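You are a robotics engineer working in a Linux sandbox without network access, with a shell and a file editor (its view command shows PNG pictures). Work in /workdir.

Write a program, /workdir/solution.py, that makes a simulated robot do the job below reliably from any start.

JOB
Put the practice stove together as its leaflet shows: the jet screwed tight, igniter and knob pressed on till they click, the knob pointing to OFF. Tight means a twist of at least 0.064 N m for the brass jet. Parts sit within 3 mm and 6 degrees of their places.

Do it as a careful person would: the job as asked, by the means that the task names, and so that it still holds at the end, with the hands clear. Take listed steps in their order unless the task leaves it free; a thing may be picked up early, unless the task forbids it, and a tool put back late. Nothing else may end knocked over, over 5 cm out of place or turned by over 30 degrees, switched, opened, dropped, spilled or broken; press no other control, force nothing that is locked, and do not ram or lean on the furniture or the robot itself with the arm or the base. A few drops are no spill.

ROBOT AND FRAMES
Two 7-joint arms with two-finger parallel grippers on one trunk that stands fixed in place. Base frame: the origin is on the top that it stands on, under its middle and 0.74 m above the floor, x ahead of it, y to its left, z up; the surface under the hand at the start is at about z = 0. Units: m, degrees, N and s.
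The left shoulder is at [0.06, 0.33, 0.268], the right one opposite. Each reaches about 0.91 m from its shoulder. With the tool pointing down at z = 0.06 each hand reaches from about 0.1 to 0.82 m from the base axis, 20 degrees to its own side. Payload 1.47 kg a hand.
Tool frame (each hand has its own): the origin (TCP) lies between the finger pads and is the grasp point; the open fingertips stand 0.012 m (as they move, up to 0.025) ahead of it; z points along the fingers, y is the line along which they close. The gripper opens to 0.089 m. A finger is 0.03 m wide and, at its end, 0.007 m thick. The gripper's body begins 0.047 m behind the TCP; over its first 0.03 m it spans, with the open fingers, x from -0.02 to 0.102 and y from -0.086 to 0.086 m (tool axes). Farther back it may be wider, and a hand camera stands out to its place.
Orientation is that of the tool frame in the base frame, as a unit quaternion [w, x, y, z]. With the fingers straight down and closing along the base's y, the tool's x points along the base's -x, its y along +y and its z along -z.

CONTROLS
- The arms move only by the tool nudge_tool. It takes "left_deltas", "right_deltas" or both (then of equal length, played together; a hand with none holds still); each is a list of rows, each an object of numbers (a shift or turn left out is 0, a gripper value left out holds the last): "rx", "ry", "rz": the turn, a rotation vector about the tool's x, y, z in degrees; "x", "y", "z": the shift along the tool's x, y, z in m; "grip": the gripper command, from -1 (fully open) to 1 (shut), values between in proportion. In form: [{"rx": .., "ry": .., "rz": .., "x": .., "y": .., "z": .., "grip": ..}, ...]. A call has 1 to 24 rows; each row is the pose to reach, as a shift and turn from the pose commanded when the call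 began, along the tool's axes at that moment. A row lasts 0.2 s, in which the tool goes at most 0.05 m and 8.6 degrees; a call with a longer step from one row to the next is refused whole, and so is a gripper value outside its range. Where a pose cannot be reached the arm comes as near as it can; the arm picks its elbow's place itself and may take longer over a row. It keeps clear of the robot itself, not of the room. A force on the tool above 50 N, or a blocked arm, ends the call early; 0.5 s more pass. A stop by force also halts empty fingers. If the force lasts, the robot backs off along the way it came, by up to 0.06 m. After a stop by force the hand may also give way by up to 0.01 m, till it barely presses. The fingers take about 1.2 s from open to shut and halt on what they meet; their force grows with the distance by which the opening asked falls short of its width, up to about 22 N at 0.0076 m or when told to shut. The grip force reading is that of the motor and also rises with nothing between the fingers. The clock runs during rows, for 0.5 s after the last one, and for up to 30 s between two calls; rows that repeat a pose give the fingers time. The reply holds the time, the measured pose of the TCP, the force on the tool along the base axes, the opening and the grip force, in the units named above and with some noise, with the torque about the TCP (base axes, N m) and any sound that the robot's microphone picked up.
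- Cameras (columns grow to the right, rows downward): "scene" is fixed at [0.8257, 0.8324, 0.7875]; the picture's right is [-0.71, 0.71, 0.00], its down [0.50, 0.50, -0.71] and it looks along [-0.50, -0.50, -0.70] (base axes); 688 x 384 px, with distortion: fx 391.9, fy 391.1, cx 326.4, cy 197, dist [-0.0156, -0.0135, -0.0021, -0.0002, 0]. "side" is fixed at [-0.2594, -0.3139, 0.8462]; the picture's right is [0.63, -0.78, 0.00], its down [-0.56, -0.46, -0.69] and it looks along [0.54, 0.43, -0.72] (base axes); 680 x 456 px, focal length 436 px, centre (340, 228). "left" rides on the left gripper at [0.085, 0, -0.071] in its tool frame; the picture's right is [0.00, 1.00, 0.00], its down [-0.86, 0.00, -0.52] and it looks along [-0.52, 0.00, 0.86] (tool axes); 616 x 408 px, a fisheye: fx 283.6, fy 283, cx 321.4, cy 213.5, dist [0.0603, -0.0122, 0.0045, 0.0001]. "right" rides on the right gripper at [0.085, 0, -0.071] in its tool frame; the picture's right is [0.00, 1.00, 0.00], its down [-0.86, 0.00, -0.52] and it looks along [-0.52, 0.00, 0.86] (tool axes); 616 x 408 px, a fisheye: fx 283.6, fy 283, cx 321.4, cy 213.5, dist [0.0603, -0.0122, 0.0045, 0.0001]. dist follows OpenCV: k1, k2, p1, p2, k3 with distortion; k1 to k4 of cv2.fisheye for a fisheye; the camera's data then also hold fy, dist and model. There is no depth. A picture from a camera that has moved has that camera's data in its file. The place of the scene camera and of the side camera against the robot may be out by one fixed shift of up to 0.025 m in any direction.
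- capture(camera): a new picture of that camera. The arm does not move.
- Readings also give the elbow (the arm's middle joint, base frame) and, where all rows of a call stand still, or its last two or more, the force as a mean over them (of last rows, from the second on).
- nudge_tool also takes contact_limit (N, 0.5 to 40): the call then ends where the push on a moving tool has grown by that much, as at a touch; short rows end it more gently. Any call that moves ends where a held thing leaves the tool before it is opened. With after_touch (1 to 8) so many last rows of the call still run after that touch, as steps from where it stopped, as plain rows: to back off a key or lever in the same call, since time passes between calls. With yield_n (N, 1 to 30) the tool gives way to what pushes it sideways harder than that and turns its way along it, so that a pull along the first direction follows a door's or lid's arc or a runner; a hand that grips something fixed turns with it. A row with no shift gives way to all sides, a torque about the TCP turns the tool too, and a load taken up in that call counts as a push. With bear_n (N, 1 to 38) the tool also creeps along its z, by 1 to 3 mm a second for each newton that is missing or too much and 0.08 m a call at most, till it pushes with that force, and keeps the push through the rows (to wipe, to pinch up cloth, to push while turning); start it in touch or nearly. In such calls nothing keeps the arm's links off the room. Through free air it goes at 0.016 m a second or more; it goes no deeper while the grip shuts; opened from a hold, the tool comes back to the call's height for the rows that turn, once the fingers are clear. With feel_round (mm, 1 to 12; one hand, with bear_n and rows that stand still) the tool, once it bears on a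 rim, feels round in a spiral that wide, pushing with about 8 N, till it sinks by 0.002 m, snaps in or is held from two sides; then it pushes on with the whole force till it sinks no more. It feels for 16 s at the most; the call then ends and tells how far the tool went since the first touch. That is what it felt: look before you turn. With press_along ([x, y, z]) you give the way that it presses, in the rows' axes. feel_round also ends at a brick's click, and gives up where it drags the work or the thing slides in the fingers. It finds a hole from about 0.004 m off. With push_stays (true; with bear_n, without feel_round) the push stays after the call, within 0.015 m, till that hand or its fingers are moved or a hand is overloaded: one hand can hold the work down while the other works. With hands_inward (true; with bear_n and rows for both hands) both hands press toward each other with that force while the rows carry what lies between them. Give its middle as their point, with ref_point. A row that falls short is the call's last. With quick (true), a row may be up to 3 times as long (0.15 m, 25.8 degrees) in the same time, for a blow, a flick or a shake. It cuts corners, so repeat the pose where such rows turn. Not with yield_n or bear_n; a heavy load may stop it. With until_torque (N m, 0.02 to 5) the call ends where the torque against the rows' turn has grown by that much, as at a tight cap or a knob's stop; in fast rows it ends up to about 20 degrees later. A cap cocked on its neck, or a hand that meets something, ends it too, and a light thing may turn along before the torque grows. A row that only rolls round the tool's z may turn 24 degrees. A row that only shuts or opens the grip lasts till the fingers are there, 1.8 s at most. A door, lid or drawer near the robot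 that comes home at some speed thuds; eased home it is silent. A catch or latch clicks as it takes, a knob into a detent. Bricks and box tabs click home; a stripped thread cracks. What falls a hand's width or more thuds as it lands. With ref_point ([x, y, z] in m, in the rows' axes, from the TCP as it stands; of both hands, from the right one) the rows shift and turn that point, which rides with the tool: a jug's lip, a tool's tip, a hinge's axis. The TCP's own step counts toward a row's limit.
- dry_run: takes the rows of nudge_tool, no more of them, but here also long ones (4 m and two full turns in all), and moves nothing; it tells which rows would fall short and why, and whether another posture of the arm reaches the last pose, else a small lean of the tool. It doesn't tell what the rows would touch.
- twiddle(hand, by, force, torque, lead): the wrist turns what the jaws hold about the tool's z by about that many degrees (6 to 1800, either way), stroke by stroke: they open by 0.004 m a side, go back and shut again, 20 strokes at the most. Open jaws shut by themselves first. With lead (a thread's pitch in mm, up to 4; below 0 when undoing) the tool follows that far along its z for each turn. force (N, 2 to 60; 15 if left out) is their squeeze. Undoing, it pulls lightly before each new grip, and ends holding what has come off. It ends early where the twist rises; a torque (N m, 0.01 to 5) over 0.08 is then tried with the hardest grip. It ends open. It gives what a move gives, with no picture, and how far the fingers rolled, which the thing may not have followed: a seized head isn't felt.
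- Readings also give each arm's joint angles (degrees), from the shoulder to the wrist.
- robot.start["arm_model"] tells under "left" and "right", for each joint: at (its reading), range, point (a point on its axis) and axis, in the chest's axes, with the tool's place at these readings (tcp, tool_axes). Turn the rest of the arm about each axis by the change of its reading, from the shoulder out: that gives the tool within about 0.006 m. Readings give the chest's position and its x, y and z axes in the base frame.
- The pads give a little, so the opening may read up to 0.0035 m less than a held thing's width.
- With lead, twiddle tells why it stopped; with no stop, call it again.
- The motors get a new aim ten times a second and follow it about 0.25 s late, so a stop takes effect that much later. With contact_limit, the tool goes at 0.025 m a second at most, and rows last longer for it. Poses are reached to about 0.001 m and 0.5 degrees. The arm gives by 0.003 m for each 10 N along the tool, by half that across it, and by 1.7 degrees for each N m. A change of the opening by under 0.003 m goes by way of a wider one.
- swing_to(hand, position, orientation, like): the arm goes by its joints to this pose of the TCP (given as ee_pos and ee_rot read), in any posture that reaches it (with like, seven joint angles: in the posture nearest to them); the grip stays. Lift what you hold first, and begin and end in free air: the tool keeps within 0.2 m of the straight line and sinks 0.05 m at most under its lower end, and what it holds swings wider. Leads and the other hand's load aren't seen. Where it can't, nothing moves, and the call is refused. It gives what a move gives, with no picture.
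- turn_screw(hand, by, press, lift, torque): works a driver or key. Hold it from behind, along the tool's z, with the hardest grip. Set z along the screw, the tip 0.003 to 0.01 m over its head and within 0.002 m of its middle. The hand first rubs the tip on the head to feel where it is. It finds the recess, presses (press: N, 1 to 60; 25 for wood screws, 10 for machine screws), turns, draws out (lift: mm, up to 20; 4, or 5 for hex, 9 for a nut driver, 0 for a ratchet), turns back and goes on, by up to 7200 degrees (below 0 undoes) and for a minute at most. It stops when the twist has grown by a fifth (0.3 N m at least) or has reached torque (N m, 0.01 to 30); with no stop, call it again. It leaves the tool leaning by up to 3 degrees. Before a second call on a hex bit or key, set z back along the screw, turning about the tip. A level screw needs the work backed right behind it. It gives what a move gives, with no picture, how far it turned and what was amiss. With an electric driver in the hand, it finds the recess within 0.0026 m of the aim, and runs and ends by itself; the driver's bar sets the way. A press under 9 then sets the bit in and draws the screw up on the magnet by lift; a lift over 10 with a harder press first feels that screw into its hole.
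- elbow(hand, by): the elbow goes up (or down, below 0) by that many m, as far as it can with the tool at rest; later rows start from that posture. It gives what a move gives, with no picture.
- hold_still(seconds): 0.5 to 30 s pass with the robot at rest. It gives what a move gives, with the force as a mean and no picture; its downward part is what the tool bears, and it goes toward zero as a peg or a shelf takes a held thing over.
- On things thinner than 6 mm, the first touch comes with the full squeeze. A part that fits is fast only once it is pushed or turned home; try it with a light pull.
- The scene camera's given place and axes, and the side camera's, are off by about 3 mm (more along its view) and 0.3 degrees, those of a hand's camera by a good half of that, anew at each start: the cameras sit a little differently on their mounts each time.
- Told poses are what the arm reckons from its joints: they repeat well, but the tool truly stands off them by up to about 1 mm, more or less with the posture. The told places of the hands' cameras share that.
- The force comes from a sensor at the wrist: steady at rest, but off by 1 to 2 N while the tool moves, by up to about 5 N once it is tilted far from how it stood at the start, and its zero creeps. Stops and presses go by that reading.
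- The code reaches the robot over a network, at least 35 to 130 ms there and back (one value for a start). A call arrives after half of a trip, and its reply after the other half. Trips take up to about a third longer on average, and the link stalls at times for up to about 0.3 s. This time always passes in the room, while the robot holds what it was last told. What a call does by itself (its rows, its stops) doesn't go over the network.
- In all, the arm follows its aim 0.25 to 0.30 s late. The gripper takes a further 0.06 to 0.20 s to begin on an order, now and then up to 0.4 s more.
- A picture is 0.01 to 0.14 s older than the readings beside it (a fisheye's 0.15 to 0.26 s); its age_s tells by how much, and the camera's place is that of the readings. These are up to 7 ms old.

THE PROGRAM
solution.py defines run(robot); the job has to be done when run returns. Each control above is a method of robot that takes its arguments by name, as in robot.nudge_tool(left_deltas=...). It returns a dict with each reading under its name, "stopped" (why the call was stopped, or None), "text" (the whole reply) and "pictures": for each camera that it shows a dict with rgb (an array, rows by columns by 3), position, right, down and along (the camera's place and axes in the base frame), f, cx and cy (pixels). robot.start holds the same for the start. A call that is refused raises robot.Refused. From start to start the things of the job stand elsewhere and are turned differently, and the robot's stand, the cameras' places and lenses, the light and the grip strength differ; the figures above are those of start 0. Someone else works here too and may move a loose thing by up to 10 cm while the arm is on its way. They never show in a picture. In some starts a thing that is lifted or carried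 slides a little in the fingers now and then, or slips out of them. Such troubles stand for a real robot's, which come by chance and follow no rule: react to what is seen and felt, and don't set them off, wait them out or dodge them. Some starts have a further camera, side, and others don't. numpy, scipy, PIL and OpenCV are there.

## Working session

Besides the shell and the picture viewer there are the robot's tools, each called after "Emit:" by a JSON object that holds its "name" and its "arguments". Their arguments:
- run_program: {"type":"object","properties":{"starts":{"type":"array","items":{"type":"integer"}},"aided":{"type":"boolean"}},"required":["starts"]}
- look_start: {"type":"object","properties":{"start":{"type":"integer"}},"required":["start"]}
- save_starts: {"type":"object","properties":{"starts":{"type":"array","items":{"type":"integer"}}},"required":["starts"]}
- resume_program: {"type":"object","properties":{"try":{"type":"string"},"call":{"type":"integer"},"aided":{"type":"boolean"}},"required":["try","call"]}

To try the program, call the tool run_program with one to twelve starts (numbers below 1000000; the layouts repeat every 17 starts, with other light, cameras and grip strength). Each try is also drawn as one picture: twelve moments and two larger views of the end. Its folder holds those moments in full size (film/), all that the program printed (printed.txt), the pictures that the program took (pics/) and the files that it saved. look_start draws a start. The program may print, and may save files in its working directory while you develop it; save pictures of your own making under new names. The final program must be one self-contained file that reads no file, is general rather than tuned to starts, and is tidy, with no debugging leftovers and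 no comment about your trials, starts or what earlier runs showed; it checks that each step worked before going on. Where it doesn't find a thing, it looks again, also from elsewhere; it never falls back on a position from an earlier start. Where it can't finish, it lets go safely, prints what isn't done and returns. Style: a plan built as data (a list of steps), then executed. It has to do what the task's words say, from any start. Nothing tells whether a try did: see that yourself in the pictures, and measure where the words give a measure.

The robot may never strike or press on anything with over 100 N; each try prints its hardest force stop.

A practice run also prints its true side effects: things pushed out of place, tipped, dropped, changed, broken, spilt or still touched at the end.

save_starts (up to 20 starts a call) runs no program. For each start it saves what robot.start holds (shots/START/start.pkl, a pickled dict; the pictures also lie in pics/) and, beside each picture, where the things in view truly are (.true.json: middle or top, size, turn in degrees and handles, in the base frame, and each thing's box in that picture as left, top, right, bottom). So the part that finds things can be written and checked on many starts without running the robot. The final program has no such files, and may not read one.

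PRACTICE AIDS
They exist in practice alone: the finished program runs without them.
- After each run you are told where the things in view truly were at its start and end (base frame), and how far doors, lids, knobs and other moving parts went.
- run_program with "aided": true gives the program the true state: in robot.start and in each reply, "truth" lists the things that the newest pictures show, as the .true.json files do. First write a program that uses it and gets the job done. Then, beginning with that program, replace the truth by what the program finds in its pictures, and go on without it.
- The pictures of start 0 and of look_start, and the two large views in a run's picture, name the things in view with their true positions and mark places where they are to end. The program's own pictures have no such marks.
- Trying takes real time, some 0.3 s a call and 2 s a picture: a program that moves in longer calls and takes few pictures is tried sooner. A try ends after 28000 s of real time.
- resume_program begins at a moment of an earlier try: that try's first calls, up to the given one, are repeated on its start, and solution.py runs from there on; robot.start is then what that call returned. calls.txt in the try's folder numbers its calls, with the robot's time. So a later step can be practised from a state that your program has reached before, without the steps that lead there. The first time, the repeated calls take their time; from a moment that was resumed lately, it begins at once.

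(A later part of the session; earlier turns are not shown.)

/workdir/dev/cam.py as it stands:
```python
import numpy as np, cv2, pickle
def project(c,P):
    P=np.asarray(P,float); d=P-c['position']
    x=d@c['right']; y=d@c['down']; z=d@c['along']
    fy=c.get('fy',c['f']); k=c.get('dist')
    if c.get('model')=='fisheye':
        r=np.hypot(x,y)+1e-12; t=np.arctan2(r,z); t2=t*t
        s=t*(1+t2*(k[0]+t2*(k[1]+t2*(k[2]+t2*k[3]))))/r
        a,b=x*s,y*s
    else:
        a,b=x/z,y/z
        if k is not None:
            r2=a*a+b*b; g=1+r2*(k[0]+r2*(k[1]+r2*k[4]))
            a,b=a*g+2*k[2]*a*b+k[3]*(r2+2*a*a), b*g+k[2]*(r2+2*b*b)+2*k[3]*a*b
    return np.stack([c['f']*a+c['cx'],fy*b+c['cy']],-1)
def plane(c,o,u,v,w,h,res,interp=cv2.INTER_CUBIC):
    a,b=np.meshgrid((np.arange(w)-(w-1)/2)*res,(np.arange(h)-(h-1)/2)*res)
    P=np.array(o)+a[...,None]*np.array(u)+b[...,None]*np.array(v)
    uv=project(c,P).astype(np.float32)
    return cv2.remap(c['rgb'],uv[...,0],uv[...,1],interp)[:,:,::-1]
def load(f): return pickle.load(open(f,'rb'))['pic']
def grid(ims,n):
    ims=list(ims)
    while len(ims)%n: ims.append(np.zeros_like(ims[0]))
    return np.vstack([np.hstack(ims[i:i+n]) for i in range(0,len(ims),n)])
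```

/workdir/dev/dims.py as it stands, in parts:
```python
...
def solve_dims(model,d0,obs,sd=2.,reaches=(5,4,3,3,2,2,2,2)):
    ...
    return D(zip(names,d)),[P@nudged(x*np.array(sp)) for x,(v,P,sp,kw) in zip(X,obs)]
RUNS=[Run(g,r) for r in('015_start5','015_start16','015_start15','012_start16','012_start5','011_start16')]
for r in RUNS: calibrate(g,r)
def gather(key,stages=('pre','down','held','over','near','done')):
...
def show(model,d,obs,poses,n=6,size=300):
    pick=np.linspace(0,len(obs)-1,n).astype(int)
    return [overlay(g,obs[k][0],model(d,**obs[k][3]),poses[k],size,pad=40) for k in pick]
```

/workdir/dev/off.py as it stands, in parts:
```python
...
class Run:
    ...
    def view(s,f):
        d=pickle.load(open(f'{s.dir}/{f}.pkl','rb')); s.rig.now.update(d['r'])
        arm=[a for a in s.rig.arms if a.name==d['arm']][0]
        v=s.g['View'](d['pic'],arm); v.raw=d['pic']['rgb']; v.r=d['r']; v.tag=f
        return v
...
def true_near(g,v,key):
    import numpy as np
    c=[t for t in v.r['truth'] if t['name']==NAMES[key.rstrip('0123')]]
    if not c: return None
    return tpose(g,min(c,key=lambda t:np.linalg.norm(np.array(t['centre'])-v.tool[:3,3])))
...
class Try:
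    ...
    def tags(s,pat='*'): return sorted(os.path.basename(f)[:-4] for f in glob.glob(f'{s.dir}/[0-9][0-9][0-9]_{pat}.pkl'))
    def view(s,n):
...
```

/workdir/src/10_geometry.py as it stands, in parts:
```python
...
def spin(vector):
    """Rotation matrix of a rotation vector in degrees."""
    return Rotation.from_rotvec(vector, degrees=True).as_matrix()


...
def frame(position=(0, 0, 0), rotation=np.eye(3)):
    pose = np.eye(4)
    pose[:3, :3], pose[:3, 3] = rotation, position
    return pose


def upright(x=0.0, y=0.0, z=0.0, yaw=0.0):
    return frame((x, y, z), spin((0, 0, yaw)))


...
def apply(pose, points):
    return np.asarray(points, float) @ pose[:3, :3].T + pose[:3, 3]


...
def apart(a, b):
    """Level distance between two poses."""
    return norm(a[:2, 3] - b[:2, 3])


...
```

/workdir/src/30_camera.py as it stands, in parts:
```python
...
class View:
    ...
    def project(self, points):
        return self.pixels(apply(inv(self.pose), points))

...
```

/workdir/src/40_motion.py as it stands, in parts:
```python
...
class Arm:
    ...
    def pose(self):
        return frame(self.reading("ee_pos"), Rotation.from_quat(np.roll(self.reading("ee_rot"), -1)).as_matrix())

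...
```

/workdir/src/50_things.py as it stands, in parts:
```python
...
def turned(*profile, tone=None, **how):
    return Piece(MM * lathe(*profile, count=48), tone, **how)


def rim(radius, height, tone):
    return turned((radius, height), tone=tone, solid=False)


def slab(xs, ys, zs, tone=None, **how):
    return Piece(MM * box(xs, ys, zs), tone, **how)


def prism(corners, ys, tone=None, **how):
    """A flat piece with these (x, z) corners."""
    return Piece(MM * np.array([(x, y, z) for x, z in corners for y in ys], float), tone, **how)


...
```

Emit:
{"name": "resume_program", "arguments": {"try": "016_start4", "call": 72, "aided": true}}

```text
start 4: the program ran to its end; ended at 225 s after 68 calls; force stops 0; side effects: none; picture: runs/017_start4/film.png
truly, at the start (base frame, m): drip ring middle [0.488, 0.512, 0.007], turned 97.0 degrees; burner cup middle [0.306, 0.386, 0.018], turned -156.0 degrees; brass flame ring middle [0.169, 0.551, 0.009], turned 101.0 degrees; flame ring cover middle [0.297, -0.168, 0.006], turned 93.0 degrees; brass crown middle [0.227, -0.372, 0.011], turned 102.0 degrees; crown cap middle [0.147, 0.163, 0.007], turned -163.0 degrees; pan prong middle [0.55, -0.162, 0.044], turned 177.0 degrees; pan prong middle [0.547, -0.212, 0.044], turned 177.0 degrees; pan prong middle [0.544, -0.262, 0.044], turned 177.0 degrees; pan prong middle [0.541, -0.312, 0.044], turned 177.0 degrees; brass jet middle [0.139, 0.414, 0.008], turned -172.0 degrees; spark igniter middle [0.164, 0.271, 0.017], turned -160.0 degrees; stove knob middle [0.057, -0.126, 0.014], turned -40.0 degrees; prong holder middle [0.539, -0.237, 0.018], turned -93.0 degrees; practice stove middle [0.32, 0.074, 0.047], turned -90.0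 degrees; stove leaflet middle [0.63, 0.103, 0.133], turned -91.0 degrees
truly, at the end (base frame, m): drip ring middle [0.488, 0.512, 0.007], turned 97.0 degrees; burner cup middle [0.306, 0.386, 0.018], turned -156.0 degrees; brass flame ring middle [0.169, 0.551, 0.009], turned 101.0 degrees; flame ring cover middle [0.297, -0.168, 0.006], turned 93.0 degrees; brass crown middle [0.227, -0.372, 0.011], turned 102.0 degrees; crown cap middle [0.147, 0.163, 0.007], turned -163.0 degrees; pan prong middle [0.55, -0.162, 0.044], turned 177.0 degrees; pan prong middle [0.547, -0.212, 0.044], turned 177.0 degrees; pan prong middle [0.544, -0.262, 0.044], turned 177.0 degrees; pan prong middle [0.541, -0.312, 0.044], turned 177.0 degrees; brass jet middle [0.139, 0.414, 0.008], turned -172.0 degrees; spark igniter middle [0.164, 0.271, 0.017], turned -160.0 degrees; stove knob middle [0.057, -0.126, 0.014], turned -40.0 degrees; practice stove middle [0.32, 0.074, 0.047], turned -90.0 degrees
```

```bash
cd /workdir; cut -c1-330 runs/017*/log.txt
```

```text
home [ 62.7 -36.2 -20.  124.4 156.9 -59.  -97.3]
(0.162, 0.271, 0.09) [  69.  -31.  -25.  168.  161.  -42. -119.] 9 mm ball 34 vs 7 it found no way there; nothing moved  | dry: left hand would fall short: row 1, 2, 3, 4 (row 1: the arm would meet the robot's body; short by 0.008 m and 0.0 degrees; no clear posture reaches the last pose from here; it does with the tool turned b
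(0.162, 0.271, 0.09) [  69.  -31.  -25.  168.  161.  -42. -164.] 3 mm ball 34 vs 7 it found no way there; nothing moved  | dry: left hand would fall short: row 1, 2, 3, 4 (row 1: the arm would meet the robot's body; short by 0.009 m and 0.0 degrees; no clear posture reaches the last pose from here; it does with the tool turned b
  no way to above [ 96. -55. -25. 149. 160. -83.  -7.] 18 mm ball 64 vs 9
  no way to above [ 96. -55. -25. 149. 160. -83. -52.] 10 mm ball 64 vs 9
  no way to above [ 96. -55. -25. 149. 160. -83. 128.] 10 mm ball 54 vs 9
  no way to above [ 96. -55. -25. 149. 160. -83. -52.] 10 mm ball 64 vs 9
  no way to above [ 96. -55. -25. 149. 160. -83.  -7.] 18 mm ball 64 vs 9
(0.162, 0.271, 0.14) [  74.  -41.  -25.  164.  160.  -56. -159.] 1 mm ball 34 vs 8 it found no way there; nothing moved  | dry: left hand would fall short: row 1, 2, 3 (row 1: the arm would meet the robot's body; short by 0.006 m and 0.0 degrees; no clear posture reaches the last pose from here; it does with the tool turned by [
  no way to above [ 96. -55. -25. 149. 160. -83. 128.] 10 mm ball 54 vs 9
(0.162, 0.271, 0.14) [  74.  -41.  -25.  164.  160.  -56. -114.] 7 mm ball 34 vs 8 it found no way there; nothing moved  | dry: left hand would fall short: row 1, 2, 3 (row 1: the arm would meet the robot's body; short by 0.005 m and 0.0 degrees; no clear posture reaches the last pose from here; it does with the tool turned by [
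(0.175, 0.26, 0.09) [ 67. -26. -25. 165. 163. -40. 147.] 30 mm ball 54 vs 5 True [-3.  1.  2. -0.  2.  0. -2.] | dry: every row is in reach
(0.175, 0.26, 0.09) [ 67. -26. -25. 165. 163. -40. -78.] 19 mm ball 64 vs 5 True [ 1. -0. -0.  0. -1. -0.  1.] | dry: left hand would fall short: row 1, 2, 3, 4 (row 1: the arm would meet the robot's body; short by 0.032 m and 0.0 degrees; another posture of the arm reaches the last pose)
(0.175, 0.26, 0.09) [  67.  -26.  -25.  165.  163.  -40. -168.] 20 mm ball 34 vs 7 True [ 23.  -8. -14.   2. -14.  -5.  22.] | dry: every row is in reach
(0.175, 0.26, 0.09) [ 67. -26. -25. 165. 163. -40. 102.] 19 mm ball 54 vs 5 True [-3.  1.  2. -0.  1.  0. -2.] | dry: left hand would fall short: row 1, 2, 3, 4 (row 1: the arm would meet the robot's body; short by 0.02 m and 0.0 degrees; another posture of the arm reaches the last pose)
(0.175, 0.26, 0.09) [ 67. -26. -25. 165. 163. -40. -33.] 30 mm ball 64 vs 5 True [ 0.  0. -0. -0.  0. -0. -0.] | dry: every row is in reach
(0.19, 0.27, 0.09) [ 59. -23. -25. 163. 165. -39. -42.] 33 mm ball 64 vs 5 True [ 1. -0. -0. -0. -0. -0.  1.] | dry: every row is in reach
(0.19, 0.27, 0.09) [ 59. -23. -25. 163. 165. -39. 138.] 33 mm ball 54 vs 5 True [-3.  1.  2. -0.  1.  0. -2.] | dry: every row is in reach
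(0.15, 0.42, 0.09) [  -8.  -28.  -25.  166.  162.  -40. -152.] 11 mm ball 34 vs 7 True [ 4. -1. -3.  0. -2. -1.  4.] | dry: left hand would fall short: row 2, 3, 4 (row 2: the arm would meet the robot's body; short by 0.02 m and 0.0 degrees; another posture of the arm reaches the last pose)
  no way to above [ 15. -51. -25. 148. 161. -81. 136.] 15 mm ball 54 vs 9
(0.15, 0.42, 0.09) [ -8. -28. -25. 166. 162. -40.  73.] 16 mm ball 36 vs 6 True [ 0.  0.  0. -0.  0. -0.  0.] | dry: every row is in reach
```

```bash
cd /workdir/dev; sed -i 's/^RUNS=\[Run/RUNS=[] if os.environ.get("NORUNS") else [Run/' dims.py; cat > p5.py <<'E'
from dims import *
ims=[]
t=Try(g,'016_start9')
def more(key,pat,sp=[.0007,.0007,.0005,.7,.7,1]):
    obs=[]
    for tag in t.tags(pat):
        v=t.view(tag); P=true_near(g,v,key)
        if P is not None and apart(P,v.tool)<.13: obs.append((v,P,sp,{}))
    return obs
obs=gather('drip',stages=('pre','down','done'))+more('drip','drip*look_round')+more('drip','drip*pick')[:2]
for model,d0 in ((lambda p:[rim(p.r,p.h,'any'),rim(p.r2,p.h,'light') if 0 else rim(p.r2,p.h,'dark'),rim(p.ri,p.hi,'any')],dict(r=88.7,h=13.5,r2=86,ri=66,hi=2.8)),):
    d,P=solve_dims(model,d0,obs,reaches=(3,2,2,2,2,2)); ims+=show(model,d,obs,P,4,450)
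obs=gather('cap')+more('cap','crown-cap*')
model=lambda p:[turned((p.r,p.h0),(p.r,p.h1),tone='dark'),rim(p.r2,p.h2,'light')]
d,P=solve_dims(model,dict(r=21.5,h0=5.2,h1=11,r2=21,h2=12),obs); ims+=show(model,d,obs,P,4,450)
obs=gather('cap',stages=('done','in'))+more('cap','crown-cap*look_round')
model=lambda p:[rim(p.r2,p.h2,'light')]
d,P=solve_dims(model,dict(r2=21,h2=12),obs); ims+=show(model,d,obs,P,4,450)
obs=gather('knob')+more('knob','knob*')
model=lambda p:[turned((p.r,0),(p.r,p.h1),tone='red'),prism([(-p.a,6),(p.a,6),(p.a,p.h3),(p.b,p.h2),(-p.b,p.h2),(-p.a,p.h3)],(-p.w,p.w),'red'),slab((p.m0,p.m1),(-p.mw,p.mw),(p.h2,),'light',solid=False)]
d,P=solve_dims(model,dict(r=18.9,h1=7.7,a=18,b=16,h2=27,h3=25,w=5.9,m0=3.2,m1=16.4,mw=1.7),obs,sd=1); ims+=show(model,d,obs,P,4,450)
cv2.imwrite('../v/sv.png',grid(ims,4))
def prong(p,low=0.):
    a=prism([(-p.a,0),(p.a,0),(p.a,p.H),(-p.b,p.H),(-p.a,p.h0)],(-p.w,p.w),'dark'); b=prism([(0,p.h1),(p.L,p.h2),(p.L,p.H2),(0,p.H)],(-p.w,p.w),'dark'); a.lowest=low
    return [a,b]
obs=[]
for tag in t.tags('pan*')+t.tags('knob*round')+t.tags('*survey_look_over'):
        v=t.view(tag)
        for x in v.r['truth']:
            if x['name']=='pan prong' and x['tilt']<5:
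                P=upright(*x['centre'],x['yaw']+180)@frame((0,0,0),spin((0,x['tilt'],0)))@upright(-.031,0,-.037)
                if norm(v.project(apply(P,(.03,0,.06)))-(320,170))<190 and norm(P[:3,3]-v.pose[:3,3])<.3: obs.append((v,P,[.0005,.0005,.0004,.7,.5,1],dict(low=0.032 if P[2,3]<.073 else -1)))
d,P=solve_dims(prong,dict(a=9.8,b=5.6,H=73.3,H2=73.3,h0=65.7,h1=52,h2=67,L=72.6,w=5),obs); cv2.imwrite('../v/sv2.png',grid(show(prong,d,obs,P,12,400),4))
E
python3 p5.py
```

```text
r=88.5(0.1) h=13.2(0.2) r2=86.3(0.1) ri=65.8(0.1) hi=3.1(0.2) support 0.75 22
r=21.5(0.1) h0=5.9(0.3) h1=10.5(0.2) r2=21.7(0.1) h2=11.3(0.2) support 0.58 20
r2=21.5(0.1) h2=10.1(0.5) support 0.52 6
r=18.9(0.0) h1=7.9(0.2) a=17.7(0.2) b=15.5(0.2) h2=26.9(0.1) h3=24.4(0.3) w=5.9(0.0) m0=2.7(0.1) m1=15.9(0.1) mw=1.7(0.0) support 0.93 18
a=10.1(0.1) b=3.9(0.2) H=72.5(0.2) H2=72.4(0.3) h0=65.8(0.2) h1=50.0(0.2) h2=66.1(0.4) L=72.4(0.1) w=5.0(0.0) support 0.86 43
```

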